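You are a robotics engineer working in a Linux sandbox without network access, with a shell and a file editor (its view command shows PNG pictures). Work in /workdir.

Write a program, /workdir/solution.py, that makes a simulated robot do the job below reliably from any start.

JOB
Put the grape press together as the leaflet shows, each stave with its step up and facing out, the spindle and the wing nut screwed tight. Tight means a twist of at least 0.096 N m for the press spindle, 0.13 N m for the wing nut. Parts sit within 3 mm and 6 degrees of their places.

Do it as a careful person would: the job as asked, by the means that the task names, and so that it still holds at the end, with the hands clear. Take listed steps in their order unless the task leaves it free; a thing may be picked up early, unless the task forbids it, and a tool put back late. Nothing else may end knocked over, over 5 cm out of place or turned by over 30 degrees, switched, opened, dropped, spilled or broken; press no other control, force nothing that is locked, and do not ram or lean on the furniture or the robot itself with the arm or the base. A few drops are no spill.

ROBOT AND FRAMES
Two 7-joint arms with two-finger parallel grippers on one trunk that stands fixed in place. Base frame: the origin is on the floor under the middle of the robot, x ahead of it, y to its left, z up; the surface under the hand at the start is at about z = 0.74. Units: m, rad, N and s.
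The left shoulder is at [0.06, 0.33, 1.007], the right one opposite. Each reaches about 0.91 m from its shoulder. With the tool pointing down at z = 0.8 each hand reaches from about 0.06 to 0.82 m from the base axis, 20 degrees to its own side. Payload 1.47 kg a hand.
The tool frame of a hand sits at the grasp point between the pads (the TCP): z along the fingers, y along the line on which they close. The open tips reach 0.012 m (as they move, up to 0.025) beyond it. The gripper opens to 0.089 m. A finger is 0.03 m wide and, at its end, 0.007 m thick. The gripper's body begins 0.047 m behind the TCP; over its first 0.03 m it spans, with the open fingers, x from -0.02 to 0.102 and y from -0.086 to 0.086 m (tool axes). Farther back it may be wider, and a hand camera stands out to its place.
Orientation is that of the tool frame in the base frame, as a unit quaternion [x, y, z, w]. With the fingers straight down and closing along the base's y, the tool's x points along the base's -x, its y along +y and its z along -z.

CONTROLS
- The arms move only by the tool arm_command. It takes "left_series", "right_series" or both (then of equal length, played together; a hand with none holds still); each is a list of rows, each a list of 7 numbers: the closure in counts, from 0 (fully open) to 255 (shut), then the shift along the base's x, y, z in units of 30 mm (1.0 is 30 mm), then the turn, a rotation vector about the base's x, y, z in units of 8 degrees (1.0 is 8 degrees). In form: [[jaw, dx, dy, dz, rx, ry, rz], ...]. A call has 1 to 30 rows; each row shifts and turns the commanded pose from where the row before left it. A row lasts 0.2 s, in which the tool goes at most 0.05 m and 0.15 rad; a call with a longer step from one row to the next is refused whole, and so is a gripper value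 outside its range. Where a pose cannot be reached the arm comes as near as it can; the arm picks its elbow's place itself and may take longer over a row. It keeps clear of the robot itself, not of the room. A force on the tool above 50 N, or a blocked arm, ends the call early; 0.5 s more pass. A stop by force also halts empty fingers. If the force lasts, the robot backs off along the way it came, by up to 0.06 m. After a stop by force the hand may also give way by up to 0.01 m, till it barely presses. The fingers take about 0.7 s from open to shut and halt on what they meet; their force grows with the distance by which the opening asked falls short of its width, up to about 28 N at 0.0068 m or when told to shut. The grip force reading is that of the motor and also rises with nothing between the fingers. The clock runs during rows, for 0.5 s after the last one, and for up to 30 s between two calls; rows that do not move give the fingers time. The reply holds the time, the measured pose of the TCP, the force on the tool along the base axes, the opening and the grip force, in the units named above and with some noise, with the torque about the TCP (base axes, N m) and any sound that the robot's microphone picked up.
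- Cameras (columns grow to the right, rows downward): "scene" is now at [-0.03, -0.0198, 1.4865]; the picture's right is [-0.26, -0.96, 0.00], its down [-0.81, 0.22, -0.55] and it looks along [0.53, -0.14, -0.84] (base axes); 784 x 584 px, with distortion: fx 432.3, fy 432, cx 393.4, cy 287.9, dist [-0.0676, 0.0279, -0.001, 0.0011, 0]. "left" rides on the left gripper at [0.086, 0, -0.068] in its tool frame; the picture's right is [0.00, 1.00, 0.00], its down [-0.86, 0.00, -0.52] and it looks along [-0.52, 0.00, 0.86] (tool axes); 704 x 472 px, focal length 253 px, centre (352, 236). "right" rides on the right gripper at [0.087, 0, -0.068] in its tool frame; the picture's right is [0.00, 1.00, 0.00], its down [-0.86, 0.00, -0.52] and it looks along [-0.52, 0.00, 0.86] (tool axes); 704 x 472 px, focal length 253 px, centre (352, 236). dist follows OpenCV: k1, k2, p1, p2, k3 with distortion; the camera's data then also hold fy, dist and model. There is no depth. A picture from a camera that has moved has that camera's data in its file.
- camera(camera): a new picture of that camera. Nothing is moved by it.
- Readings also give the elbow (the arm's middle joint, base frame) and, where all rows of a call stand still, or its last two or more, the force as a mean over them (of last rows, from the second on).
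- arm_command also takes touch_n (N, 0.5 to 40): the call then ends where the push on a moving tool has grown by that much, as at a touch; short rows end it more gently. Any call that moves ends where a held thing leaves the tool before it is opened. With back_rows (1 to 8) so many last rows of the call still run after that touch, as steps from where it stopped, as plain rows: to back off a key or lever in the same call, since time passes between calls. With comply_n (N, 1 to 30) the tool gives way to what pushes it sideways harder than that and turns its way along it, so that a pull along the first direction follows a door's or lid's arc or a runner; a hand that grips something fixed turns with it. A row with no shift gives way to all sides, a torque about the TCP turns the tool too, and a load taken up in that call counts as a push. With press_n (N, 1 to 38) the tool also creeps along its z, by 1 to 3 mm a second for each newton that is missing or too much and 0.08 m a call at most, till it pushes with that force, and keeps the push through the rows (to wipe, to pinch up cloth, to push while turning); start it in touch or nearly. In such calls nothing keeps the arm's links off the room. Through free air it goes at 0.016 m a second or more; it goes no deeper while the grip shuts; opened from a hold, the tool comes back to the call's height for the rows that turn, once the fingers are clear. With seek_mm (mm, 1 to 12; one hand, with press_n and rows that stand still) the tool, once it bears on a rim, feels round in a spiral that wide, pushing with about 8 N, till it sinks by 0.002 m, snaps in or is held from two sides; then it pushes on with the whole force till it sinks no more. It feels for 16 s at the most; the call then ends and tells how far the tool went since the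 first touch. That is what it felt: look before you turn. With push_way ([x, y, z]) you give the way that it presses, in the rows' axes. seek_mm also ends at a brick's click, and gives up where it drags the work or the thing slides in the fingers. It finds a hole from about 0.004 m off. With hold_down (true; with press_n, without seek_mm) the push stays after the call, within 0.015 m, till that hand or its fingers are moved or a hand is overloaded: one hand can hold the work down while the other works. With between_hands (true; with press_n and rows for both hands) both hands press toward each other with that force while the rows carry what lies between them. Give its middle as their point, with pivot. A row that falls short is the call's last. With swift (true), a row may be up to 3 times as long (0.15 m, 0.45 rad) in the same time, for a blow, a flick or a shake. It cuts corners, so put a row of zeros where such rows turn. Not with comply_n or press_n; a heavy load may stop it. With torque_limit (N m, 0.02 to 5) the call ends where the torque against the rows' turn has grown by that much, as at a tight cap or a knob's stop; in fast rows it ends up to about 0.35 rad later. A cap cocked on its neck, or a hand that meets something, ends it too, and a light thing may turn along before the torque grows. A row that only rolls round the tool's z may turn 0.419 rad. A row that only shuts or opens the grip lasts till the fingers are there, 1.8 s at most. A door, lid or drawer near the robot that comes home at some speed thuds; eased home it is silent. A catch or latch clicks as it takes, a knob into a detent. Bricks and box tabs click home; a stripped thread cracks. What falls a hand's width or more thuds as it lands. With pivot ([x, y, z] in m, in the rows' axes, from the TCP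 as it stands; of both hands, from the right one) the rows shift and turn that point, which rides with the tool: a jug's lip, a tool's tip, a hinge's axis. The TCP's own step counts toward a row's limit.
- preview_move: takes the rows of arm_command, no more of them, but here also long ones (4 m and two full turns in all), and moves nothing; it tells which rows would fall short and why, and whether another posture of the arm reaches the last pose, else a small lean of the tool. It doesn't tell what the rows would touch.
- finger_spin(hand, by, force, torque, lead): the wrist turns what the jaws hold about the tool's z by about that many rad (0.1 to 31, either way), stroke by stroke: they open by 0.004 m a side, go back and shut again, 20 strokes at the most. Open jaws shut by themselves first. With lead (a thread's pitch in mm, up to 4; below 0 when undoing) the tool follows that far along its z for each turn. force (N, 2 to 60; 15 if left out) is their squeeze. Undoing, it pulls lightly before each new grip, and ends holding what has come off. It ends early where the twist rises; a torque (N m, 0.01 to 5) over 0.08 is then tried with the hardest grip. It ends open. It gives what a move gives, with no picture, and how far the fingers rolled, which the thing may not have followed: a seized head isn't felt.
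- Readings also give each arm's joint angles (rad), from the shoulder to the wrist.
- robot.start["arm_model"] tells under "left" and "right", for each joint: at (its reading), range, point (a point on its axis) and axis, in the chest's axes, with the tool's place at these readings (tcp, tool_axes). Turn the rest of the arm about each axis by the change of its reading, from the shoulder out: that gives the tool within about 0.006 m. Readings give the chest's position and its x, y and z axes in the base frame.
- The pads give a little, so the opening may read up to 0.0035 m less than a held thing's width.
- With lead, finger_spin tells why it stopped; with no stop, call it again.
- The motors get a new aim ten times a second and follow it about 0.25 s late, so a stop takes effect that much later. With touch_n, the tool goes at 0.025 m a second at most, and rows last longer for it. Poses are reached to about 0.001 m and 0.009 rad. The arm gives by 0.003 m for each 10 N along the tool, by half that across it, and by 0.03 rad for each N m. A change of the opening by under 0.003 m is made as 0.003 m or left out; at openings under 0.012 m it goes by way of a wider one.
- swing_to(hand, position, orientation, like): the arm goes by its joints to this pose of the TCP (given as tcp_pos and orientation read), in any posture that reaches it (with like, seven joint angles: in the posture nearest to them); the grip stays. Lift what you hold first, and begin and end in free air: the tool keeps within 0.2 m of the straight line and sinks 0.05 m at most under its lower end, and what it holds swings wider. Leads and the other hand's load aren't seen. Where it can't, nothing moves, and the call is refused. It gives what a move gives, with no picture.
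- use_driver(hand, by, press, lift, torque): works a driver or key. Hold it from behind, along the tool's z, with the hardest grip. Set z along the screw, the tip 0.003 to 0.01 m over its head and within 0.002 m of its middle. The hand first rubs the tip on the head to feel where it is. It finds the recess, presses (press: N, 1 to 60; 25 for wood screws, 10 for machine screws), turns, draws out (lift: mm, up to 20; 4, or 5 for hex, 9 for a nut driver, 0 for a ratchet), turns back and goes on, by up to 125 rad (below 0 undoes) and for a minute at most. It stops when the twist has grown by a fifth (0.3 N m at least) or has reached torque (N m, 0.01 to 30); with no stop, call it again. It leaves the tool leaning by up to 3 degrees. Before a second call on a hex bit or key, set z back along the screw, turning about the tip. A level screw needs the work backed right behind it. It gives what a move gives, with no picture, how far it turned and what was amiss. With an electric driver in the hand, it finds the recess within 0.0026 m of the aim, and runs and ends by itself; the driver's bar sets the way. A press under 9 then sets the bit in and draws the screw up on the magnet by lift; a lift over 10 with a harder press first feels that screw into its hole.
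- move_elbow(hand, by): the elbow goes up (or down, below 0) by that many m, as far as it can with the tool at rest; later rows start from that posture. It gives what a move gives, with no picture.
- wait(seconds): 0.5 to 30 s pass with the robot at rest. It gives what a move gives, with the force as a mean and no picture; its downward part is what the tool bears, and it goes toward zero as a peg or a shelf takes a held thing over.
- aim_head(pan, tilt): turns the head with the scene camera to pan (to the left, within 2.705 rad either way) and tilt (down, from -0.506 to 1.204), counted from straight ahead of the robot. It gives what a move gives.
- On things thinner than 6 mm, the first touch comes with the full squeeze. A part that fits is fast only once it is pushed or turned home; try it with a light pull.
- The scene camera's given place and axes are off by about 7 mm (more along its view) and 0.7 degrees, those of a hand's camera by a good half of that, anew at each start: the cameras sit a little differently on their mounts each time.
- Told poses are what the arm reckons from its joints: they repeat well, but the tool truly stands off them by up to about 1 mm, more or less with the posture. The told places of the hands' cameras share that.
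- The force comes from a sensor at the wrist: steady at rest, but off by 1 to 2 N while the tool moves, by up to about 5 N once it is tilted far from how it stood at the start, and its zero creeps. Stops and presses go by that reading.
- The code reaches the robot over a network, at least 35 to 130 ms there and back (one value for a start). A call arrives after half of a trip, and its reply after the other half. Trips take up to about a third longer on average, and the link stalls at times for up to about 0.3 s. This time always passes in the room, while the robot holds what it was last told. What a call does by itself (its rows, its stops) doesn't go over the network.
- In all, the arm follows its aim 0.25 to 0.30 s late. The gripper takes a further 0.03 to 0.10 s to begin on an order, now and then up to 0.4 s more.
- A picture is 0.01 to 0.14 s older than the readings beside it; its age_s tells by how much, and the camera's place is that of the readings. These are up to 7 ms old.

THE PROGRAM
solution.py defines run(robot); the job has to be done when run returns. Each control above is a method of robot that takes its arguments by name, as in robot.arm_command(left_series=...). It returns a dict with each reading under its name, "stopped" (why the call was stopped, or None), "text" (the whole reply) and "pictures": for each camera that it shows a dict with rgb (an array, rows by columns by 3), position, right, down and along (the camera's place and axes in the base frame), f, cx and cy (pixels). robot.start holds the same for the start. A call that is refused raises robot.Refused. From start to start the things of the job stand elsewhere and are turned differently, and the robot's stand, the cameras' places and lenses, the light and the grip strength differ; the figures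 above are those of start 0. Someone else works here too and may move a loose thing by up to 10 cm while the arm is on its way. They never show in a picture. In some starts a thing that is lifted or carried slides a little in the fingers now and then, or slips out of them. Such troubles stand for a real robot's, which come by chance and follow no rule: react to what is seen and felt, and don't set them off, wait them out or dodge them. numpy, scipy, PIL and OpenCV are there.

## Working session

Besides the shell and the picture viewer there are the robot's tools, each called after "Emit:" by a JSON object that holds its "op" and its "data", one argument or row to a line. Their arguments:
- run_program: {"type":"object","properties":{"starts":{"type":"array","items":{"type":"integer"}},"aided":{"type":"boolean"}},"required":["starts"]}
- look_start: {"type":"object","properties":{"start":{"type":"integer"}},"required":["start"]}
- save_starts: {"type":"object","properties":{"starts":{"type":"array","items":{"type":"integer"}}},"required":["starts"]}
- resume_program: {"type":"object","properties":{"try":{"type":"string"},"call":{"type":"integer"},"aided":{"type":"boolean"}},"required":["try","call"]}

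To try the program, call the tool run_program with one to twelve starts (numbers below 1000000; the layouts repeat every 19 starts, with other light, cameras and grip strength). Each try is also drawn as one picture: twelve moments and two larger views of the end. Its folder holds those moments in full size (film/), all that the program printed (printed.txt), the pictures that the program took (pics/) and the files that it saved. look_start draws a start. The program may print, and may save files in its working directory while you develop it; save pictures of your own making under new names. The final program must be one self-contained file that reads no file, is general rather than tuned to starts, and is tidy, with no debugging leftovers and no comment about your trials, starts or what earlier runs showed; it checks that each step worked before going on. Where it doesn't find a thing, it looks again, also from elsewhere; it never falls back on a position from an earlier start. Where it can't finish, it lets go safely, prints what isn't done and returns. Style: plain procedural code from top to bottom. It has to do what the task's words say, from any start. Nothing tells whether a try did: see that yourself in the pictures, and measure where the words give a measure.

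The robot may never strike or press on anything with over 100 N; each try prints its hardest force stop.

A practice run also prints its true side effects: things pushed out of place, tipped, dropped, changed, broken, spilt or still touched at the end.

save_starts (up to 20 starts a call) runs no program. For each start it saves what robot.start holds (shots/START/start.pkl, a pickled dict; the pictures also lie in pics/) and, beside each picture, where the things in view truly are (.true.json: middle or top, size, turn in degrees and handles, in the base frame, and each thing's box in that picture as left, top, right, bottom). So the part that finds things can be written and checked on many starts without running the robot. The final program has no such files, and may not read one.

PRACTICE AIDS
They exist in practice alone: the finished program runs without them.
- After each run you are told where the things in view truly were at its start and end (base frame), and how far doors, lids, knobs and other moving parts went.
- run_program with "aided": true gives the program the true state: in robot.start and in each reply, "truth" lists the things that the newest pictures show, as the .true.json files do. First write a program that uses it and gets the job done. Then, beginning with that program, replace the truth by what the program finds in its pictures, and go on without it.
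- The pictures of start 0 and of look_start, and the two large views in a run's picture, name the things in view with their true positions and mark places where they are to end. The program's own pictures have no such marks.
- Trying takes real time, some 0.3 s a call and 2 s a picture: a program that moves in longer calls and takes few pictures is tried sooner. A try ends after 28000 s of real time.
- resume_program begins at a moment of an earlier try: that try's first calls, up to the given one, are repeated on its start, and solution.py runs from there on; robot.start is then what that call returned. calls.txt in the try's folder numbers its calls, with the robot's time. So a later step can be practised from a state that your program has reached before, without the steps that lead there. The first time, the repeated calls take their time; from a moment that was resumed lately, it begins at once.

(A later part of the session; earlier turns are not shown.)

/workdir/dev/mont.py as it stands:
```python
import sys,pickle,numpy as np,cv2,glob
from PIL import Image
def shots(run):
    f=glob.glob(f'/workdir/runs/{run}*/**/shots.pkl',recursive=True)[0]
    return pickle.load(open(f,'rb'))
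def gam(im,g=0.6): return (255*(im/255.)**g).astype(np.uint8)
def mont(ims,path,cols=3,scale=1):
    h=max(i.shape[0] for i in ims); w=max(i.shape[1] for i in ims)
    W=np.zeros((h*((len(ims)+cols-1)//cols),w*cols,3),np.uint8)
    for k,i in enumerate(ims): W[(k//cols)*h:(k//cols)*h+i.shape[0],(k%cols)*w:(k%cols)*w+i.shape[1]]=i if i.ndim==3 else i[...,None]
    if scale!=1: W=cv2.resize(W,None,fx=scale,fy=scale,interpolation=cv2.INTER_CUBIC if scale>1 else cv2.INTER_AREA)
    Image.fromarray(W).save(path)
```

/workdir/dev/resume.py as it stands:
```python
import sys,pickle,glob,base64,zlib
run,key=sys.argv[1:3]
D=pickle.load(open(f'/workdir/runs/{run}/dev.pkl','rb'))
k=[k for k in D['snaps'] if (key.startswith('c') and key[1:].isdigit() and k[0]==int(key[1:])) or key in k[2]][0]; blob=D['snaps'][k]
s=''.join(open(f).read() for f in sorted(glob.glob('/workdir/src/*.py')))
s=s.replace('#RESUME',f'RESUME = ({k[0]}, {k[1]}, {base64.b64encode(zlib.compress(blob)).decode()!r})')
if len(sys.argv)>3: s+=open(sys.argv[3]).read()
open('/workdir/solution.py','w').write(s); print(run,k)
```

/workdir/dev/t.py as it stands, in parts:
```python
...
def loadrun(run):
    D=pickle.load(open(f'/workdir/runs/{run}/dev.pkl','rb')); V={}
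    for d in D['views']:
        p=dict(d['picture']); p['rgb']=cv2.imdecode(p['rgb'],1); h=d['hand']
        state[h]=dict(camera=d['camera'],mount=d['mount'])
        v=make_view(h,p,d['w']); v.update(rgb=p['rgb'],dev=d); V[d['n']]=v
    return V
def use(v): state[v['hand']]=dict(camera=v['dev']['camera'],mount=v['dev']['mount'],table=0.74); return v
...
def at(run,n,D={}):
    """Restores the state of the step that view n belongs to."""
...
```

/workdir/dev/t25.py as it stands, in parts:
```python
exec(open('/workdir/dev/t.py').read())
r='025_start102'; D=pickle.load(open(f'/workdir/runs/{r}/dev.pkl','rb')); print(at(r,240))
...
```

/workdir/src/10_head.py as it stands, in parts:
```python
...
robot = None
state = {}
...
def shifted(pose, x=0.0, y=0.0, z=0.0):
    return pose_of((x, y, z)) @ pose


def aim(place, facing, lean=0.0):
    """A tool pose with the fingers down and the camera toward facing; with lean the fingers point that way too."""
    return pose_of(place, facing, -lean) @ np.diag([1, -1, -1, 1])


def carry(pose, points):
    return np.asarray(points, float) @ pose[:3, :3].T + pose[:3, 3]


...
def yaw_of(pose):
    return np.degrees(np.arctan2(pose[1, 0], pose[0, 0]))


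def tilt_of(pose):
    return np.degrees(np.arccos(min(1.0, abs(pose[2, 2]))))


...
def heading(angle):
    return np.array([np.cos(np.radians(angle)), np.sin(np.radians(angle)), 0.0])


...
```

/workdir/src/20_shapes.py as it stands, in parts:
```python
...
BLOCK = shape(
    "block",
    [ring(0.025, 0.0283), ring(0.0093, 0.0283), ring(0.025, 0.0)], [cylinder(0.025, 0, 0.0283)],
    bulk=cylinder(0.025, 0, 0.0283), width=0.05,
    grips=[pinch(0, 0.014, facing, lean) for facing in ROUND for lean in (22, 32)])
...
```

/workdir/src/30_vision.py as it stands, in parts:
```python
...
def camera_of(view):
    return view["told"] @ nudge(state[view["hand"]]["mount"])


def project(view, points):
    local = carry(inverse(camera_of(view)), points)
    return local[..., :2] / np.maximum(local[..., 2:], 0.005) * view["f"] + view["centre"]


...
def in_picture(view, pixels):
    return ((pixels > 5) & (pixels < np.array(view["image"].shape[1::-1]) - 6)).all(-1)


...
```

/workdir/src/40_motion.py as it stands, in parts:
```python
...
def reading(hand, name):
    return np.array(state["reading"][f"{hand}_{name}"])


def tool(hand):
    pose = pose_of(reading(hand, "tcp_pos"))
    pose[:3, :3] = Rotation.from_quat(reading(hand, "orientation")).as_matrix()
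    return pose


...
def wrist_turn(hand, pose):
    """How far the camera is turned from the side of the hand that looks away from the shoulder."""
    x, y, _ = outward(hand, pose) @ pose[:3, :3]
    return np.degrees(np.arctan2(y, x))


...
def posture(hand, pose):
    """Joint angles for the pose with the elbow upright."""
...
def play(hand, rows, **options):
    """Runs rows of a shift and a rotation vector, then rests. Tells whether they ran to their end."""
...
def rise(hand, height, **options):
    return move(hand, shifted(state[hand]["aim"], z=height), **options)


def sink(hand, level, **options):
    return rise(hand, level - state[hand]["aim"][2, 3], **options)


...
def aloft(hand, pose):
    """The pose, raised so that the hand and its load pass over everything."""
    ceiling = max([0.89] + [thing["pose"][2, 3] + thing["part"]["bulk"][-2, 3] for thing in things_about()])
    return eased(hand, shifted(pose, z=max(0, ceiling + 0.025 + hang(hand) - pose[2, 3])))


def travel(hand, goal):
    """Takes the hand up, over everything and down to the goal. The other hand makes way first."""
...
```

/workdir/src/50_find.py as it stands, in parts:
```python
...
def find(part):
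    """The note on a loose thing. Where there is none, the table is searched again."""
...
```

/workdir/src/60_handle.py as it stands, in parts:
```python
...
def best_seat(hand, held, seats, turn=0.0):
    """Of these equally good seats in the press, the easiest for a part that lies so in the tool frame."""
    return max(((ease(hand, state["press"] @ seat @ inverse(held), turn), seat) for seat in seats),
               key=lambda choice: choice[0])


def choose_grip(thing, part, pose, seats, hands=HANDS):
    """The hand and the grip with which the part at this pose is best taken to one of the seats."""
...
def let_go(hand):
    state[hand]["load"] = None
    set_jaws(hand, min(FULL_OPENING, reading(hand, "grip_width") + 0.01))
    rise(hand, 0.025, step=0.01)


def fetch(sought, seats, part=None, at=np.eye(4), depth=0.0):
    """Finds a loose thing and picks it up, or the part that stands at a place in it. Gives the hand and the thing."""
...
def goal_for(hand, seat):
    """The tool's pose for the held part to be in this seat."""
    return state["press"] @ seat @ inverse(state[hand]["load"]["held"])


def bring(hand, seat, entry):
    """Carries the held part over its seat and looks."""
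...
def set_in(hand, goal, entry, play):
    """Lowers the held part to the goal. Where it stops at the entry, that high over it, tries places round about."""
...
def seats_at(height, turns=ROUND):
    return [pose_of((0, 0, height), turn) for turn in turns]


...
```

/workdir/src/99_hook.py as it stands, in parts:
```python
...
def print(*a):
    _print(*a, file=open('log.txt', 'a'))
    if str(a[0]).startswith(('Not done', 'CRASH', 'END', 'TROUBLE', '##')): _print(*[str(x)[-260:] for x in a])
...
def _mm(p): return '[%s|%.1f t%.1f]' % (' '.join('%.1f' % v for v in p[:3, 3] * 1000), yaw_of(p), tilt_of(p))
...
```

View /workdir/pics/m.png

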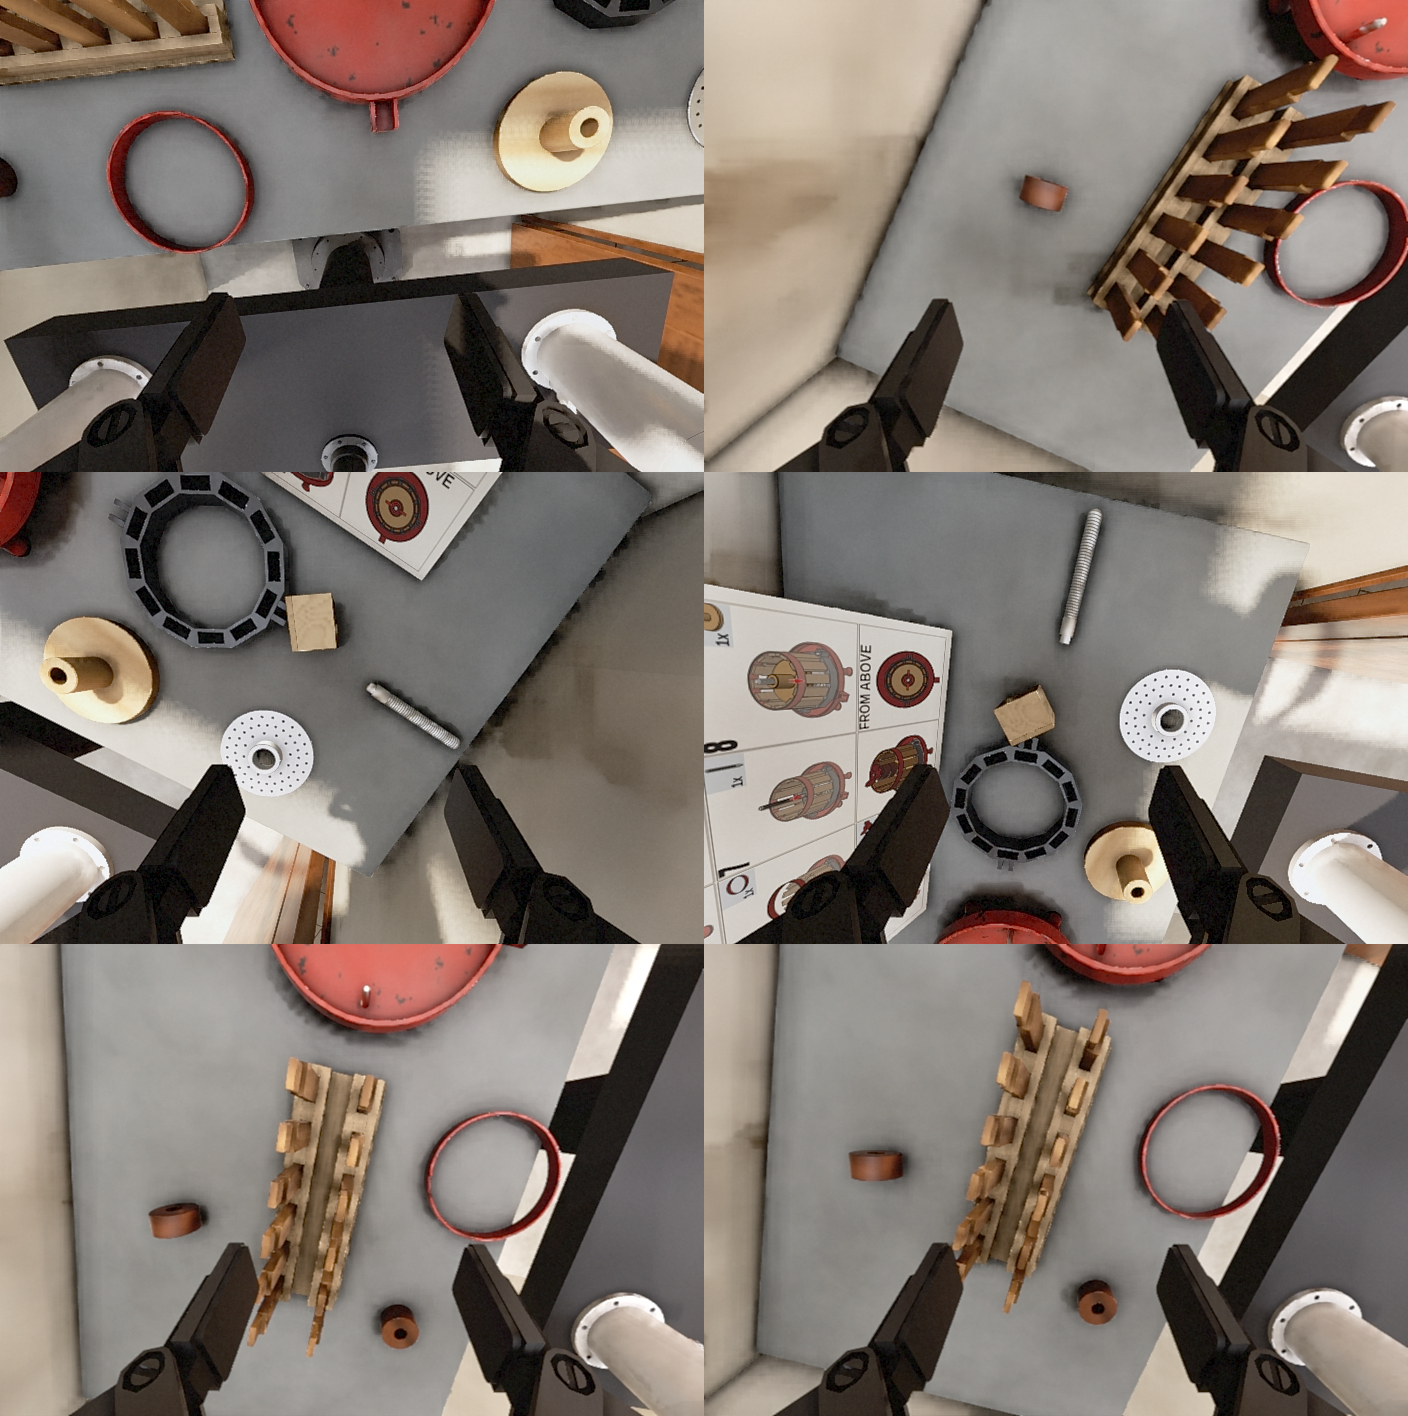

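```bash
cd /workdir; cat > dev/t26.py <<'E'
exec(open('/workdir/dev/t.py').read())
V=loadrun(sys.argv[1]); P=np.array(eval(sys.argv[2])); n0=int(sys.argv[3]); r=float(sys.argv[4]); ims=[]
for n in sorted(V):
    if n<n0: continue
    v=use(V[n]); c=project(v,P[None])[0]
    if not in_picture(v,c[None])[0]: continue
    half=r*v['f']/np.linalg.norm(camera_of(v)[:3,3]-P); k=200/half
    ims.append(cv2.putText(cv2.warpAffine(gam(v['rgb'],0.6),np.array([[k,0,200-k*c[0]],[0,k,200-k*c[1]]]),(400,400),flags=cv2.INTER_CUBIC),str(n),(5,20),0,0.7,(0,255,0),2))
ims=ims[:int(sys.argv[5]) if len(sys.argv)>5 else 6]
while len(ims)%3: ims.append(ims[0]*0)
cv2.imwrite('/workdir/pics/m.png',np.vstack([np.hstack(ims[i:i+3]) for i in range(0,len(ims),3)])[...,::-1])
E
python3 dev/t26.py 027_start123 "[0.43,0.10,0.755]" 646 0.07
```

```text
(no output)
```

View /workdir/pics/m.png

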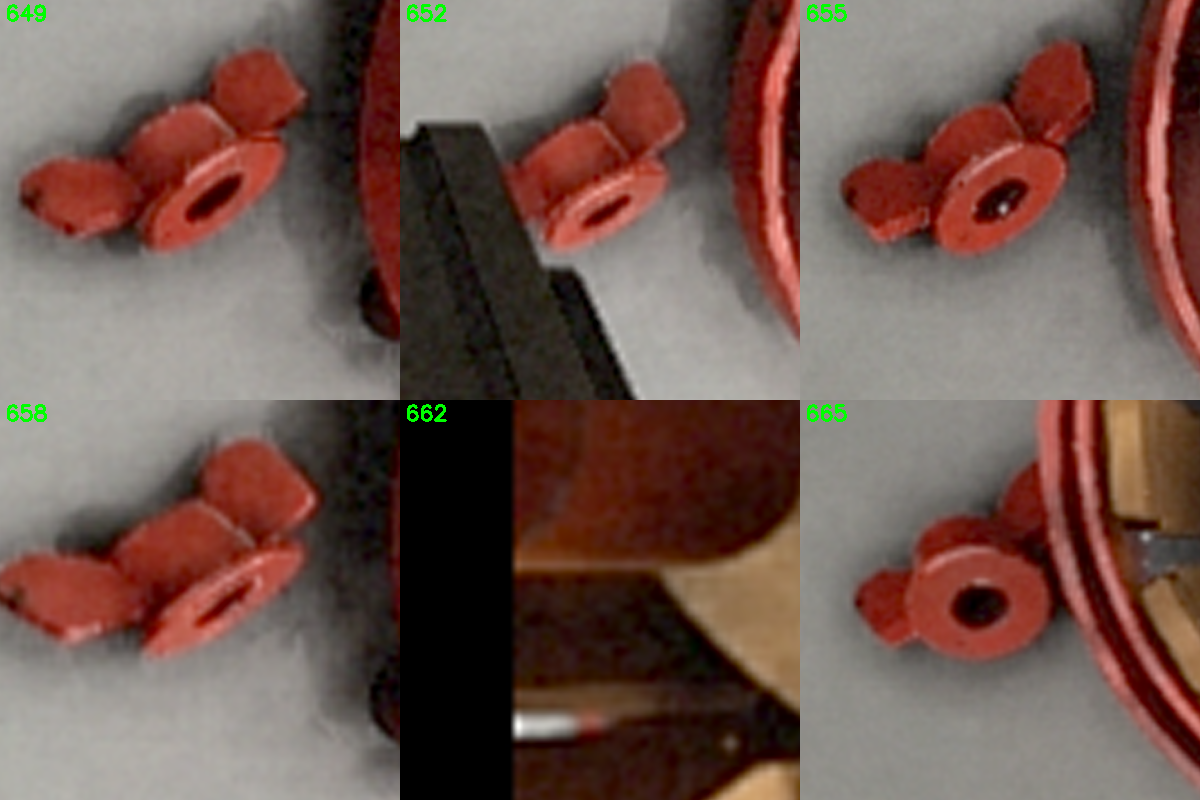

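```bash
cd /workdir; awk '/STEP 01/,/STEP 02/' runs/027_start130/log.txt | cut -c1-150 | grep -v "set_in/rise\|put_on/set_in" | awk 'NR<22 || NR>58' | head -62; for s in 120 129; do grep -B7 -A12 "TROUBLE" runs/027_start$s/log.txt | cut -c1-150 | grep "FIT\|TROUBLE\|grasp"; done
```

```text
STEP 01 the drain disc  call 67 cpu 32
 c68 125 r travel/swing [555.7 -490.5 939.7|90.0 t0.1] F[0.0, 0.1, 0.1] T[-0.01, 0.0, -0.01] w88.9 
 c69 127 r sight/travel [555.4 -490.1 843.1|90.0 t0.1] F[-0.1, 0.1, -0.2] T[-0.03, -0.02, -0.01] w88.9 
 c70 129 r sight/set_jaws [555.4 -490.2 843.2|90.0 t0.1] F[0.0, 0.0, -0.2] T[-0.02, 0.0, 0.0] w60.9 
   FIT v71 sight/refit drain disc [555.7 -490.8 739.7|-1.8 t0.0] q0.89 moved [-0.2 -0.5 -0.1|-1.8 t0.0]
 c72 131 r fetch/grasp [555.7 -490.4 808.3|88.1 t0.1] F[0.1, 0.1, 0.0] T[-0.02, 0.01, 0.0] w60.9 
 c73 133 r fetch/grasp [556.1 -490.4 778.6|88.1 t0.1] F[0.3, 0.4, 0.0] T[-0.07, 0.04, 0.0] w60.9 
 c74 135 r fetch/grasp [555.8 -490.6 768.2|88.1 t0.1] F[0.1, 0.1, 0.1] T[-0.03, 0.02, 0.0] w60.9 
 c75 137 r grasp/set_jaws [555.8 -490.5 768.3|88.1 t0.1] F[-0.7, 0.4, 1.4] T[0.01, 0.15, 0.0] w42.0 
 c76 138 r grasp/rise [555.6 -490.6 788.2|88.1 t0.1] F[0.0, 0.0, -1.3] T[-0.01, 0.0, 0.0] w42.0 
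 c77 141 r bring/travel [555.9 -490.9 948.9|88.1 t0.1] F[0.0, -0.1, -1.3] T[0.01, 0.01, 0.0] w42.0 
 c78 142 r travel/swing [612.7 -38.0 948.6|150.1 t0.3] F[0.1, -0.4, -1.2] T[0.04, 0.01, -0.01] w42.0 
 c79 145 r bring/travel [612.3 -38.3 854.5|149.9 t0.2] F[0.0, 0.0, -1.3] T[-0.01, 0.0, 0.0] w42.0 
  HELD drain disc [-0.5 -0.6 -0.2] tilt 0.0
   FIT v80 bring/see_press press [611.8 -40.5 739.6|-0.0 t0.0] q0.88 moved [0.3 -0.2 -0.2|0.0 t0.0]
 c83 152 r sink/rise [611.7 -40.0 823.5|149.9 t0.2] F[0.9, 0.0, -1.7] T[-0.03, 0.01, -0.01] w42.0 ['stopped in row 13 (right hand): TOUCH']
 c86 158 r sink/rise [610.9 -38.3 824.1|149.9 t0.2] F[0.4, 0.1, 0.0] T[-0.02, -0.01, 0.0] w42.0 ['stopped in row 10 (right hand): TOUCH']
 c89 164 r sink/rise [611.5 -39.8 824.0|149.9 t0.2] F[0.6, 0.2, 0.3] T[-0.02, 0.01, 0.0] w42.0 ['stopped in row 11 (right hand): TOUCH']
 c92 169 r sink/rise [611.0 -39.6 823.7|149.9 t0.2] F[0.3, 0.3, 0.1] T[-0.05, 0.0, -0.01] w42.0 ['stopped in row 11 (right hand): TOUCH']
 c95 174 r sink/rise [613.4 -40.8 824.4|149.9 t0.2] F[0.6, 0.2, 0.0] T[-0.02, 0.06, -0.01] w42.0 ['stopped in row 9 (right hand): TOUCH']
 c98 180 r sink/rise [612.8 -39.0 824.3|149.9 t0.2] F[0.4, 0.5, -0.1] T[-0.06, 0.02, -0.01] w42.0 ['stopped in row 10 (right hand): TOUCH']
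 c212 393 r sink/rise [608.1 -39.5 823.7|149.9 t0.2] F[0.7, 0.6, 0.2] T[-0.1, 0.05, 0.01] w42.0 ['stopped in row 10 (right hand): TOUCH']
 c215 399 r sink/rise [611.0 -36.6 823.6|149.9 t0.2] F[0.7, 0.7, 0.0] T[-0.11, 0.05, 0.01] w42.0 ['stopped in row 10 (right hand): TOUCH']
 c218 405 r sink/rise [611.1 -42.4 823.7|149.9 t0.2] F[0.5, 0.9, 0.5] T[-0.13, 0.06, 0.0] w42.0 ['stopped in row 10 (right hand): TOUCH']
 c221 410 r sink/rise [608.2 -41.1 823.8|149.9 t0.2] F[0.7, 0.8, 0.1] T[-0.09, 0.03, 0.0] w42.0 ['stopped in row 10 (right hand): TOUCH']
TROUBLE c221 the drain disc doesn't go in
  SET drain disc right calls 141 off [ 2.2 -2.8 15.9]
 c222 412 r put_down/travel [607.8 -41.4 947.8|149.9 t0.2] F[0.3, 0.7, -1.1] T[-0.11, 0.05, -0.01] w42.0 
 c223 414 r travel/swing [555.3 -491.9 947.6|88.2 t0.2] F[0.4, 0.5, -1.3] T[-0.07, 0.06, 0.0] w42.0 
 c224 417 r put_down/travel [555.8 -490.5 797.7|88.2 t0.1] F[0.5, 0.6, -1.1] T[-0.11, 0.07, -0.01] w42.0 
 c225 420 r put_down/set_in [556.3 -489.7 775.0|88.2 t0.1] F[0.4, 0.5, -1.0] T[-0.08, 0.06, 0.0] w42.0 
 c226 421 r put_down/set_in [556.5 -490.7 775.6|88.2 t0.1] F[0.5, 0.5, -1.1] T[-0.1, 0.08, -0.01] w42.0 
 c227 424 r sink/rise [556.2 -490.6 767.7|88.2 t0.1] F[0.6, 0.4, 0.3] T[-0.11, 0.12, 0.0] w42.0 ['stopped in row 12 (right hand): TOUCH']
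 c228 426 r sink/rise [556.3 -490.7 767.7|88.2 t0.1] F[0.9, 0.6, 2.3] T[-0.05, 0.25, -0.02] w42.0 
  SET drain disc right calls 4 off [-0.6  0.  -0.3]
 c229 428 r let_go/set_jaws [556.0 -490.6 767.7|88.2 t0.1] F[0.4, 0.7, 0.2] T[-0.11, 0.07, 0.0] w52.5 
 c230 430 r let_go/rise [556.2 -490.8 790.8|88.2 t0.1] F[0.5, 0.6, 0.0] T[-0.1, 0.08, 0.0] w52.5 
STEP 01 the drain disc  call 230 cpu 33
 c231 432 r sight/travel [556.0 -491.0 940.1|88.2 t0.1] F[0.4, 0.7, 0.0] T[-0.12, 0.06, -0.01] w52.5 
 c232 433 r travel/swing [556.0 -491.0 939.9|88.2 t0.1] F[0.5, 0.8, 0.0] T[-0.12, 0.08, -0.01] w52.5 
 c233 435 r sight/travel [555.6 -490.8 842.9|88.2 t0.1] F[0.3, 0.7, 0.2] T[-0.12, 0.05, 0.0] w52.5 
 c234 437 r sight/set_jaws [555.5 -490.9 842.9|88.2 t0.1] F[0.5, 0.6, 0.2] T[-0.11, 0.07, 0.0] w60.5 
   FIT v235 sight/refit drain disc [556.0 -490.9 739.7|-4.2 t0.0] q0.92 moved [0.3 -0.1 -0.1|-2.4 t0.0]
 c236 439 r fetch/grasp [556.0 -490.8 808.0|85.9 t0.3] F[0.4, 0.6, 0.2] T[-0.09, 0.07, -0.01] w60.5 
 c237 441 r fetch/grasp [556.0 -491.0 778.2|85.9 t0.3] F[0.3, 0.6, 0.3] T[-0.1, 0.05, 0.0] w60.5 
 c238 443 r fetch/grasp [555.8 -491.3 767.8|85.9 t0.3] F[0.4, 0.7, 0.0] T[-0.12, 0.06, 0.0] w60.5 
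 c239 445 r grasp/set_jaws [555.8 -491.3 768.0|85.9 t0.3] F[-0.3, 0.9, 1.3] T[-0.08, 0.22, -0.01] w42.0 
 c240 446 r grasp/rise [555.5 -491.2 788.4|85.9 t0.3] F[0.5, 0.6, -0.8] T[-0.1, 0.07, -0.01] w42.0 
 c241 449 r bring/travel [556.4 -491.1 948.0|85.9 t0.3] F[0.5, 0.7, -1.3] T[-0.12, 0.08, -0.01] w42.0 
 c242 450 r travel/swing [611.5 -40.0 947.7|150.3 t0.4] F[0.3, 0.9, -1.5] T[-0.14, 0.04, 0.0] w42.0 
 c243 453 r bring/travel [612.1 -40.5 853.8|150.1 t0.3] F[0.6, 0.7, -1.2] T[-0.11, 0.09, 0.0] w42.0 
  HELD drain disc [-0.3 -0.6 -0.2] tilt 0.1
   FIT v244 bring/see_press press [612.0 -40.5 739.7|-0.0 t0.0] q0.87 moved [0.2 -0.0 -0.2|-0.0 t0.0]
 c247 461 r sink/rise [612.5 -40.0 820.5|150.1 t0.3] F[0.6, 0.6, 0.2] T[-0.11, 0.06, 0.0] w42.0 ['stopped in row 16 (right hand): TOUCH']
 c250 466 r sink/rise [611.6 -38.8 823.7|150.1 t0.3] F[1.1, 0.8, 0.2] T[-0.12, 0.11, 0.0] w42.0 ['stopped in row 8 (right hand): TOUCH']
 c253 473 r sink/rise [613.2 -41.2 816.1|150.1 t0.3] F[0.6, 0.6, -1.0] T[-0.09, 0.09, 0.01] w42.0 
 c254 476 r sink/rise [613.6 -40.9 807.6|150.1 t0.3] F[0.7, 0.8, 1.2] T[-0.03, -0.02, 0.01] w42.0 
  SET drain disc right calls 10 off [-1.6 -0.1  0.1]
 c255 477 r let_go/set_jaws [613.4 -40.9 806.4|150.1 t0.3] F[0.7, 0.5, 0.1] T[-0.09, 0.1, 0.0] w52.5 
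 c256 479 r let_go/rise [613.4 -41.2 831.6|150.1 t0.3] F[0.7, 0.5, -0.1] T[-0.08, 0.1, -0.01] w52.5 
 c257 480 r put_on/confirm [613.3 -40.2 881.2|150.1 t0.3] F[0.6, 0.4, 0.0] T[-0.06, 0.09, 0.0] w52.5 
   FIT v258 confirm/see_press press [611.9 -40.4 739.6|-0.0 t0.0] q0.81 moved [-0.1 0.1 -0.2|-0.0 t0.0]
   FIT v560 sight/refit block [420.9 355.8 739.9|1.1 t0.0] q0.81 moved [-0.2 -0.2 0.3|1.1 t0.0]
 c561 1066 l fetch/grasp [409.1 355.4 813.3|1.2 t31.8] F[-0.7, 0.2, -0.4] T[-0.06, -0.13, -0.05] w70.0 
 c562 1069 l fetch/grasp [409.0 355.5 783.4|1.2 t31.8] F[-0.2, -0.3, -0.4] T[-0.01, -0.06, -0.01] w70.0 
 c563 1071 l fetch/grasp [408.6 355.6 773.6|1.2 t31.8] F[-0.9, -0.3, -0.4] T[0.0, -0.15, -0.01] w70.0 
 c564 1072 l grasp/set_jaws [408.6 355.6 773.6|1.2 t31.8] F[-0.8, -0.3, -0.3] T[0.0, -0.12, -0.01] w0.0 
TROUBLE c564 the block isn't between the fingers
   FIT v571 sight/refit block [417.2 361.8 739.7|1.1 t0.0] q0.01 moved [-1.7 0.1 0.0|0.0 t0.0]
   FIT v571 scan/refit block [432.1 258.9 739.9|-0.0 t0.0] q0.85 moved [0.2 0.2 0.3|-0.0 t0.0]
   FIT v575 sight/refit block [522.5 281.1 740.9|-0.0 t0.0] q0.87 moved [0.6 -0.1 0.0|0.0 t0.0]
 c576 1113 l fetch/grasp [510.8 283.8 814.1|-15.0 t32.0] F[-0.3, -0.6, 0.2] T[0.09, -0.01, 0.04] w69.9 
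 c577 1115 l fetch/grasp [511.1 284.6 784.0|-15.0 t32.0] F[-0.1, -0.3, 0.1] T[0.03, -0.01, 0.01] w69.9 
 c578 1117 l fetch/grasp [511.7 284.0 779.3|-15.1 t32.0] F[0.0, -0.3, 1.0] T[0.09, 0.0, 0.01] w69.9 ['stopped in row 5 (left hand): TOUCH']
TROUBLE c578 the fingers struck something at the block
   FIT v583 sight/refit block [525.2 287.4 740.9|-0.0 t0.0] q0.12 moved [-0.3 0.2 -0.0|-0.0 t0.0]
   FIT v583 scan/refit block [534.2 345.9 741.0|0.0 t0.0] q0.79 moved [0.7 -0.2 0.1|0.0 t0.0]
   FIT v588 sight/refit block [533.4 346.7 740.9|0.0 t0.0] q0.90 moved [0.2 -0.2 0.0|0.0 t0.0]
```

```bash
cd /workdir; cat > dev/t27.py <<'E'
exec(open('/workdir/dev/t.py').read())
r='027_start121'; print(at(r,683)); h='left'
print(np.array(state[h]['model']['range']).T)
th=find(BLOCK); hand,grip=choose_grip(th,BLOCK,th['pose'],seats_at(0.1403))
def info(h,p):
    t=wrist_turn(h,p); w=carry(p,-0.076*heading(t)-[0,0,0.247]); return p[:3,3].round(3),'yaw %.0f tilt %.0f turn %.0f dist %.3f'%(yaw_of(p),tilt_of(p),t,np.linalg.norm(w-state[h]['shoulder'])),posture(h,p)
G=th['pose']@grip
for p in (G,shifted(G,z=0.075),aloft(h,G)): print(hand,*info(h,p))
for x in (0.2,0.25,0.3,0.35,0.4):
  for z in (0.8,0.9,1.0,1.1):
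    for lean in (0,): print(*info(h,aim((x,0.3,z),0,lean)))
E
python3 dev/t27.py
```

```text
(681, 19, '19 the second block ')
[[-3.05 -2.02 -3.05 -0.05 -3.05 -1.66 -3.05]
 [ 3.05  2.06  3.05  3.16  3.05  3.11  3.05]]
left [0.39 0.3  0.77] yaw -30 tilt 32 turn -28 dist 0.160 [ 0.14 -0.06  0.    2.81  2.16  0.24 -2.5 ]
left [0.39 0.3  0.85] yaw -30 tilt 32 turn -28 dist 0.149 [ 0.18 -0.47  0.    3.01  1.18  0.19 -1.47]
left [0.39 0.3  0.98] yaw -30 tilt 32 turn -28 dist 0.207 [-0.03 -0.9   0.    2.9   0.44  0.71 -0.83]
[0.2 0.3 0.8] yaw 0 tilt 0 turn 12 dist 0.078 [ 0.21 -1.38  0.    3.05 -0.    1.15  0.21]
[0.2 0.3 0.9] yaw 0 tilt 0 turn 12 dist 0.155 [ 0.21 -1.42  0.    3.05 -0.    1.47  0.21]
[0.2 0.3 1. ] yaw 0 tilt 0 turn 12 dist 0.249 [ 0.21 -1.29  0.    2.77 -0.    1.66  0.21]
[0.2 0.3 1.1] yaw 0 tilt 0 turn 12 dist 0.347 [ 0.21 -1.13  0.    2.43 -0.    1.84  0.21]
[0.25 0.3  0.8 ] yaw 0 tilt 0 turn 9 dist 0.123 [ 0.16 -0.78  0.    3.05  0.    0.72  0.16]
[0.25 0.3  0.9 ] yaw 0 tilt 0 turn 9 dist 0.182 [ 0.16 -1.07  0.    3.   -0.    1.21  0.16]
[0.25 0.3  1.  ] yaw 0 tilt 0 turn 9 dist 0.267 [ 0.16 -1.07  0.    2.71 -0.    1.5   0.16]
[0.25 0.3  1.1 ] yaw 0 tilt 0 turn 9 dist 0.359 [ 0.16 -0.96  0.    2.38 -0.    1.72  0.16]
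[0.3 0.3 0.8] yaw 0 tilt 0 turn 7 dist 0.171 [ 0.12 -0.47  0.    3.04  0.    0.58  0.12]
[0.3 0.3 0.9] yaw 0 tilt 0 turn 7 dist 0.217 [ 0.12 -0.78  0.    2.88  0.    1.04  0.12]
[0.3 0.3 1. ] yaw 0 tilt 0 turn 7 dist 0.292 [ 0.12 -0.85  0.    2.62 -0.    1.37  0.12]
[0.3 0.3 1.1] yaw 0 tilt 0 turn 7 dist 0.378 [ 0.12 -0.79  0.    2.31 -0.    1.63  0.12]
[0.35 0.3  0.8 ] yaw 0 tilt 0 turn 6 dist 0.219 [ 0.1  -0.26  0.    2.87  0.    0.53  0.1 ]
[0.35 0.3  0.9 ] yaw 0 tilt 0 turn 6 dist 0.257 [ 0.1  -0.55  0.    2.74  0.    0.95  0.1 ]
[0.35 0.3  1.  ] yaw 0 tilt 0 turn 6 dist 0.323 [ 0.1  -0.65  0.    2.51 -0.    1.28  0.1 ]
[0.35 0.3  1.1 ] yaw 0 tilt 0 turn 6 dist 0.403 [ 0.1  -0.62  0.    2.21 -0.    1.55  0.1 ]
[0.4 0.3 0.8] yaw 0 tilt 0 turn 5 dist 0.268 [ 0.09 -0.09  0.    2.7   0.    0.53  0.09]
[0.4 0.3 0.9] yaw 0 tilt 0 turn 5 dist 0.300 [ 0.09 -0.35  0.    2.59  0.    0.9   0.09]
[0.4 0.3 1. ] yaw 0 tilt 0 turn 5 dist 0.358 [ 0.09 -0.46  0.    2.38 -0.    1.22  0.09]
[0.4 0.3 1.1] yaw 0 tilt 0 turn 5 dist 0.431 [ 0.09 -0.46  0.    2.1  -0.    1.5   0.09]
```

```bash
cd /workdir
cat > dev/x_plate.py <<'E'

def preview(hand, goal):
    start = state[hand]['aim']
    d = (goal - start)[:3, 3] / 0.03; r = np.degrees(Rotation.from_matrix(goal[:3, :3] @ start[:3, :3].T).as_rotvec()) / 8
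    t = wrist_turn(hand, goal); w = carry(goal, -0.076 * heading(t) - [0, 0, 0.247])
    try:
        text = robot.preview_move(**{hand + '_series': [[0, *d.tolist(), *r.tolist()]]})['text']
    except robot.Refused as e: text = 'REF ' + str(e)
    print('PREV', _mm(goal), 'turn %.0f dist %.3f' % (t, np.linalg.norm(w - state[hand]['shoulder'])), text.replace('\n', ' ')[:330])

def experiment():
    seats = seats_at(0.112)
    hand, thing = fetch(BLOCK, seats)
    seat = best_seat(hand, state[hand]["load"]["held"], seats)[1]
    bring(hand, seat, 0.0743)
    goal = goal_for(hand, seat)
    set_in(hand, goal, 0.0743, 0.002)
    def gap(tag): print('## GAP', tag, '%.1f' % ((tool(hand)[2, 3] - goal[2, 3]) * 1000), reading(hand, 'wrist_force'))
    gap('start')
    for k in range(3):
        rise(hand, -0.002, step=0.001, touch_n=8); gap('press')
        a = np.radians(np.arange(0, 361, 45) + 20 * k); pts = np.r_[[[0, 0]], np.c_[np.cos(a), np.sin(a)] * 0.0012, [[0, 0]]]
        play(hand, [np.r_[d, 0, 0, 0, 0] for d in np.diff(pts, axis=0)]); gap('stir')
        rise(hand, 0.003, step=0.003)
        sink(hand, goal[2, 3] - 0.002, step=0.0015, touch_n=7); gap('again')
    let_go(hand)
    travel(hand, aim((0.42, 0.3, 0.977), -30))
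    for x in (0.36, 0.38, 0.40, 0.42):
        for z, lean in ((0.977, 32), (0.977, 22), (0.85, 32), (0.85, 22)):
            preview(hand, aim((x, 0.297, z), -30, lean))
E
python3 dev/resume.py 027_start121 c655 dev/x_plate.py
```

```text
027_start121 (655, 18, '18 the first block ')
```

Emit:
{"op": "resume_program", "data": {
  "try": "027_start121",
  "call": 655
}}

```text
start 121: the program ran to its end; ended at 1294 s after 53 calls; force stops 0; side effects: none; picture: runs/028_start121/film.png
truly, at the start (base frame, m): press base middle [0.549, -0.09, 0.774], turned -90.0 degrees; drain disc middle [0.41, -0.57, 0.748], turned 0.0 degrees; pocket hoop middle [0.595, -0.324, 0.751], turned -90.0 degrees; oak stave middle [0.685, 0.35, 0.798], turned -100.0 degrees; oak stave middle [0.676, 0.3, 0.798], turned -100.0 degrees; oak stave middle [0.667, 0.251, 0.798], turned -100.0 degrees; oak stave middle [0.658, 0.202, 0.798], turned -100.0 degrees; oak stave middle [0.649, 0.153, 0.798], turned -100.0 degrees; oak stave middle [0.64, 0.104, 0.798], turned -100.0 degrees; oak stave middle [0.744, 0.339, 0.798], turned -100.0 degrees; oak stave middle [0.735, 0.29, 0.798], turned -100.0 degrees; oak stave middle [0.726, 0.24, 0.798], turned -100.0 degrees; oak stave middle [0.717, 0.191, 0.798], turned -100.0 degrees; oak stave middle [0.708, 0.142, 0.798], turned -100.0 degrees; oak stave middle [0.699, 0.093, 0.798], turned -100.0 degrees; top hoop middle [0.509, 0.133, 0.75], turned 174.0 degrees
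truly, at the end (base frame, m): press base middle [0.549, -0.09, 0.774], turned -90.0 degrees; drain disc middle [0.563, -0.089, 0.788], turned 70.0 degrees; pocket hoop middle [0.563, -0.09, 0.791], turned -90.0 degrees; oak stave middle [0.526, -0.153, 0.833], turned -30.0 degrees; oak stave middle [0.628, -0.052, 0.833], turned 120.0 degrees; oak stave middle [0.639, -0.091, 0.833], turned 90.0 degrees; oak stave middle [0.626, -0.127, 0.832], turned 60.0 degrees; oak stave middle [0.599, -0.154, 0.832], turned 30.0 degrees; oak stave middle [0.562, -0.164, 0.833], turned 0.0 degrees; oak stave middle [0.526, -0.027, 0.833], turned -150.0 degrees; oak stave middle [0.5, -0.054, 0.833], turned -120.0 degrees; oak stave middle [0.491, -0.091, 0.833], turned -90.0 degrees; oak stave middle [0.5, -0.126, 0.833], turned -60.0 degrees; oak stave middle [0.562, -0.016, 0.832], turned 180.0 degrees; oak stave middle [0.6, -0.026, 0.833], turned 150.0 degrees; top hoop middle [0.568, -0.089, 0.877], turned 140.0 degrees
## GAP start 25.5 [0.6 0.2 2. ]
## GAP press 25.2 [ 1.1 -0.5  4. ]
## GAP stir 24.8 [1.4 0.  4.9]
## GAP again 24.2 [1.2 0.  2. ]
## GAP press 24.2 [0.8 0.7 5. ]
## GAP stir 24.1 [ 1.9 -0.1  4.7]
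## GAP again 23.8 [0.9 0.3 2.8]
## GAP press 23.9 [ 0.7 -0.6  4.9]
## GAP stir 23.8 [ 0.5 -0.4  5.2]
## GAP again 23.3 [1.3 0.  2.9]
END calls 692 cpu 1
```

```bash
cd /workdir; cut -c1-420 runs/028_start121/log.txt | grep -v "^ c6[5-6][0-9] " | awk '!/PREV/ || NR%1==0' | cut -c1-330 | head -60
```

```text
   FIT v661 sight/refit block [566.1 432.0 741.0|0.0 t0.0] q0.75 moved [-0.1 0.1 0.1|0.0 t0.0]
  HELD block [-2.1 -1.3 -1.1] tilt 0.1
   FIT v670 bring/see_press press [563.0 -90.8 740.9|-0.3 t0.0] q0.64 moved [0.0 -0.2 0.0|-0.2 t0.0]
 c671 1250 l experiment/set_in [555.5 -85.3 968.4|-45.2 t32.1] F[0.7, -0.1, 1.7] T[0.16, 0.18, -0.03] w52.0 
 c672 1251 l experiment/set_in [555.5 -85.4 968.5|-45.2 t32.1] F[0.6, -0.2, 1.8] T[0.18, 0.17, -0.02] w52.0 
 c673 1256 l sink/rise [555.0 -85.7 953.7|-45.2 t32.1] F[0.8, 0.2, 1.8] T[0.12, 0.2, -0.06] w52.0 
 c674 1260 l sink/rise [555.6 -85.5 911.6|-45.2 t32.1] F[0.6, 0.2, 2.0] T[0.14, 0.17, -0.04] w52.0 ['stopped in row 22 (left hand): TOUCH']
  SET block left calls 4 off [13.8  0.1 21.4]
## GAP start 25.5 [0.6 0.2 2. ]
 c675 1262 l experiment/rise [555.0 -85.3 911.3|-45.1 t32.3] F[1.1, -0.5, 4.0] T[0.12, 0.21, -0.02] w52.0 
## GAP press 25.2 [ 1.1 -0.5  4. ]
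 c676 1265 l attempt/experiment [555.7 -85.6 910.9|-45.1 t32.2] F[1.4, 0.0, 4.9] T[0.1, 0.26, -0.06] w52.0 
## GAP stir 24.8 [1.4 0.  4.9]
 c677 1266 l experiment/rise [555.0 -84.9 912.9|-45.2 t32.2] F[1.2, 0.0, 1.7] T[0.14, 0.23, -0.07] w52.0 
 c678 1269 l sink/rise [555.5 -85.9 910.3|-45.1 t32.6] F[1.2, 0.0, 2.0] T[0.16, 0.24, -0.06] w52.0 ['stopped in row 8 (left hand): TOUCH']
## GAP again 24.2 [1.2 0.  2. ]
 c679 1270 l experiment/rise [555.7 -85.6 910.3|-45.1 t32.0] F[0.8, 0.7, 5.0] T[0.1, 0.26, -0.07] w52.0 
## GAP press 24.2 [0.8 0.7 5. ]
 c680 1273 l attempt/experiment [555.3 -85.4 910.2|-45.1 t32.0] F[1.9, -0.1, 4.7] T[0.07, 0.23, -0.05] w52.0 
## GAP stir 24.1 [ 1.9 -0.1  4.7]
 c681 1274 l experiment/rise [555.3 -85.2 911.4|-45.1 t31.9] F[1.2, 0.2, 1.6] T[0.1, 0.21, -0.07] w52.0 
 c682 1276 l sink/rise [555.4 -85.9 909.9|-45.2 t32.3] F[0.9, 0.3, 2.8] T[0.1, 0.18, -0.05] w52.0 ['stopped in row 7 (left hand): TOUCH']
## GAP again 23.8 [0.9 0.3 2.8]
 c683 1278 l experiment/rise [555.4 -85.8 910.0|-45.2 t32.2] F[0.7, -0.6, 4.9] T[0.07, 0.27, -0.06] w52.0 
## GAP press 23.9 [ 0.7 -0.6  4.9]
 c684 1281 l attempt/experiment [555.6 -85.7 909.9|-45.2 t32.2] F[0.5, -0.4, 5.2] T[0.03, 0.29, -0.08] w52.0 
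## GAP stir 23.8 [ 0.5 -0.4  5.2]
 c685 1282 l experiment/rise [555.3 -85.1 910.6|-45.4 t31.9] F[1.1, 0.3, 1.8] T[0.12, 0.23, -0.08] w52.0 
 c686 1284 l sink/rise [555.5 -86.2 909.4|-45.3 t32.4] F[1.3, 0.0, 2.9] T[0.12, 0.24, -0.06] w52.0 ['stopped in row 7 (left hand): TOUCH']
## GAP again 23.3 [1.3 0.  2.9]
 c687 1286 l let_go/set_jaws [555.7 -85.0 909.4|-45.1 t32.0] F[1.1, -0.2, 2.1] T[0.16, 0.23, -0.06] w61.6 
 c688 1287 l let_go/rise [555.1 -84.9 934.4|-45.1 t32.0] F[0.8, 0.1, 2.4] T[0.14, 0.2, -0.06] w61.6 
 c689 1288 l experiment/travel [554.9 -85.3 977.2|-45.1 t32.0] F[1.0, 0.0, 2.2] T[0.15, 0.22, -0.06] w61.6 
 c690 1291 l travel/swing [420.2 299.9 977.3|-30.0 t0.2] F[0.9, 0.5, 1.1] T[-0.05, 0.08, -0.02] w61.6 
PREV [360.0 297.0 977.0|-30.0 t32.0] turn -27 dist 0.190 every row is in reach
PREV [360.0 297.0 977.0|-30.0 t22.0] turn -25 dist 0.229 every row is in reach
PREV [360.0 297.0 850.0|-30.0 t32.0] turn -27 dist 0.125 every row is in reach
PREV [360.0 297.0 850.0|-30.0 t22.0] turn -25 dist 0.156 every row is in reach
PREV [380.0 297.0 977.0|-30.0 t32.0] turn -28 dist 0.203 every row is in reach
PREV [380.0 297.0 977.0|-30.0 t22.0] turn -26 dist 0.242 every row is in reach
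PREV [380.0 297.0 850.0|-30.0 t32.0] turn -28 dist 0.144 every row is in reach
PREV [380.0 297.0 850.0|-30.0 t22.0] turn -26 dist 0.175 every row is in reach
PREV [400.0 297.0 977.0|-30.0 t32.0] turn -28 dist 0.217 every row is in reach
PREV [400.0 297.0 977.0|-30.0 t22.0] turn -26 dist 0.257 every row is in reach
PREV [400.0 297.0 850.0|-30.0 t32.0] turn -28 dist 0.163 every row is in reach
PREV [400.0 297.0 850.0|-30.0 t22.0] turn -26 dist 0.195 every row is in reach
PREV [420.0 297.0 977.0|-30.0 t32.0] turn -29 dist 0.232 every row is in reach
PREV [420.0 297.0 977.0|-30.0 t22.0] turn -26 dist 0.272 every row is in reach
PREV [420.0 297.0 850.0|-30.0 t32.0] turn -29 dist 0.183 every row is in reach
PREV [420.0 297.0 850.0|-30.0 t22.0] turn -26 dist 0.214 every row is in reach
 c691 1293 l travel/swing [300.6 359.2 1100.5|0.2 t0.3] F[0.9, 0.3, 1.2] T[-0.01, 0.08, -0.01] w61.6 
 c692 1294 r travel/swing [300.0 -460.0 1099.5|0.0 t0.2] F[-2.0, 0.8, 0.0] T[-0.08, -0.29, -0.01] w48.4 
END calls 692 cpu 1
```

```bash
cd /workdir; python3 dev/t26.py 028_start121 "[0.562,-0.09,0.87]" 662 0.11 3; ls runs/028_start121; sed -n '650,660p' runs/028_start121/calls.txt | cut -c1-200
```

```text
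calls.txt
dev.pkl
film
film.png
log.txt
pics
printed.txt
solution.py
650 1214.3 s arm_command
651 1217.4 s arm_command
652 1218.8 s arm_command
653 1220.3 s arm_command
654 1221.7 s arm_command
655 1221.8 s camera
656 1223.0 s arm_command
657 1225.9 s swing_to
658 1228.0 s swing_to
659 1230.8 s arm_command
660 1232.4 s arm_command
```

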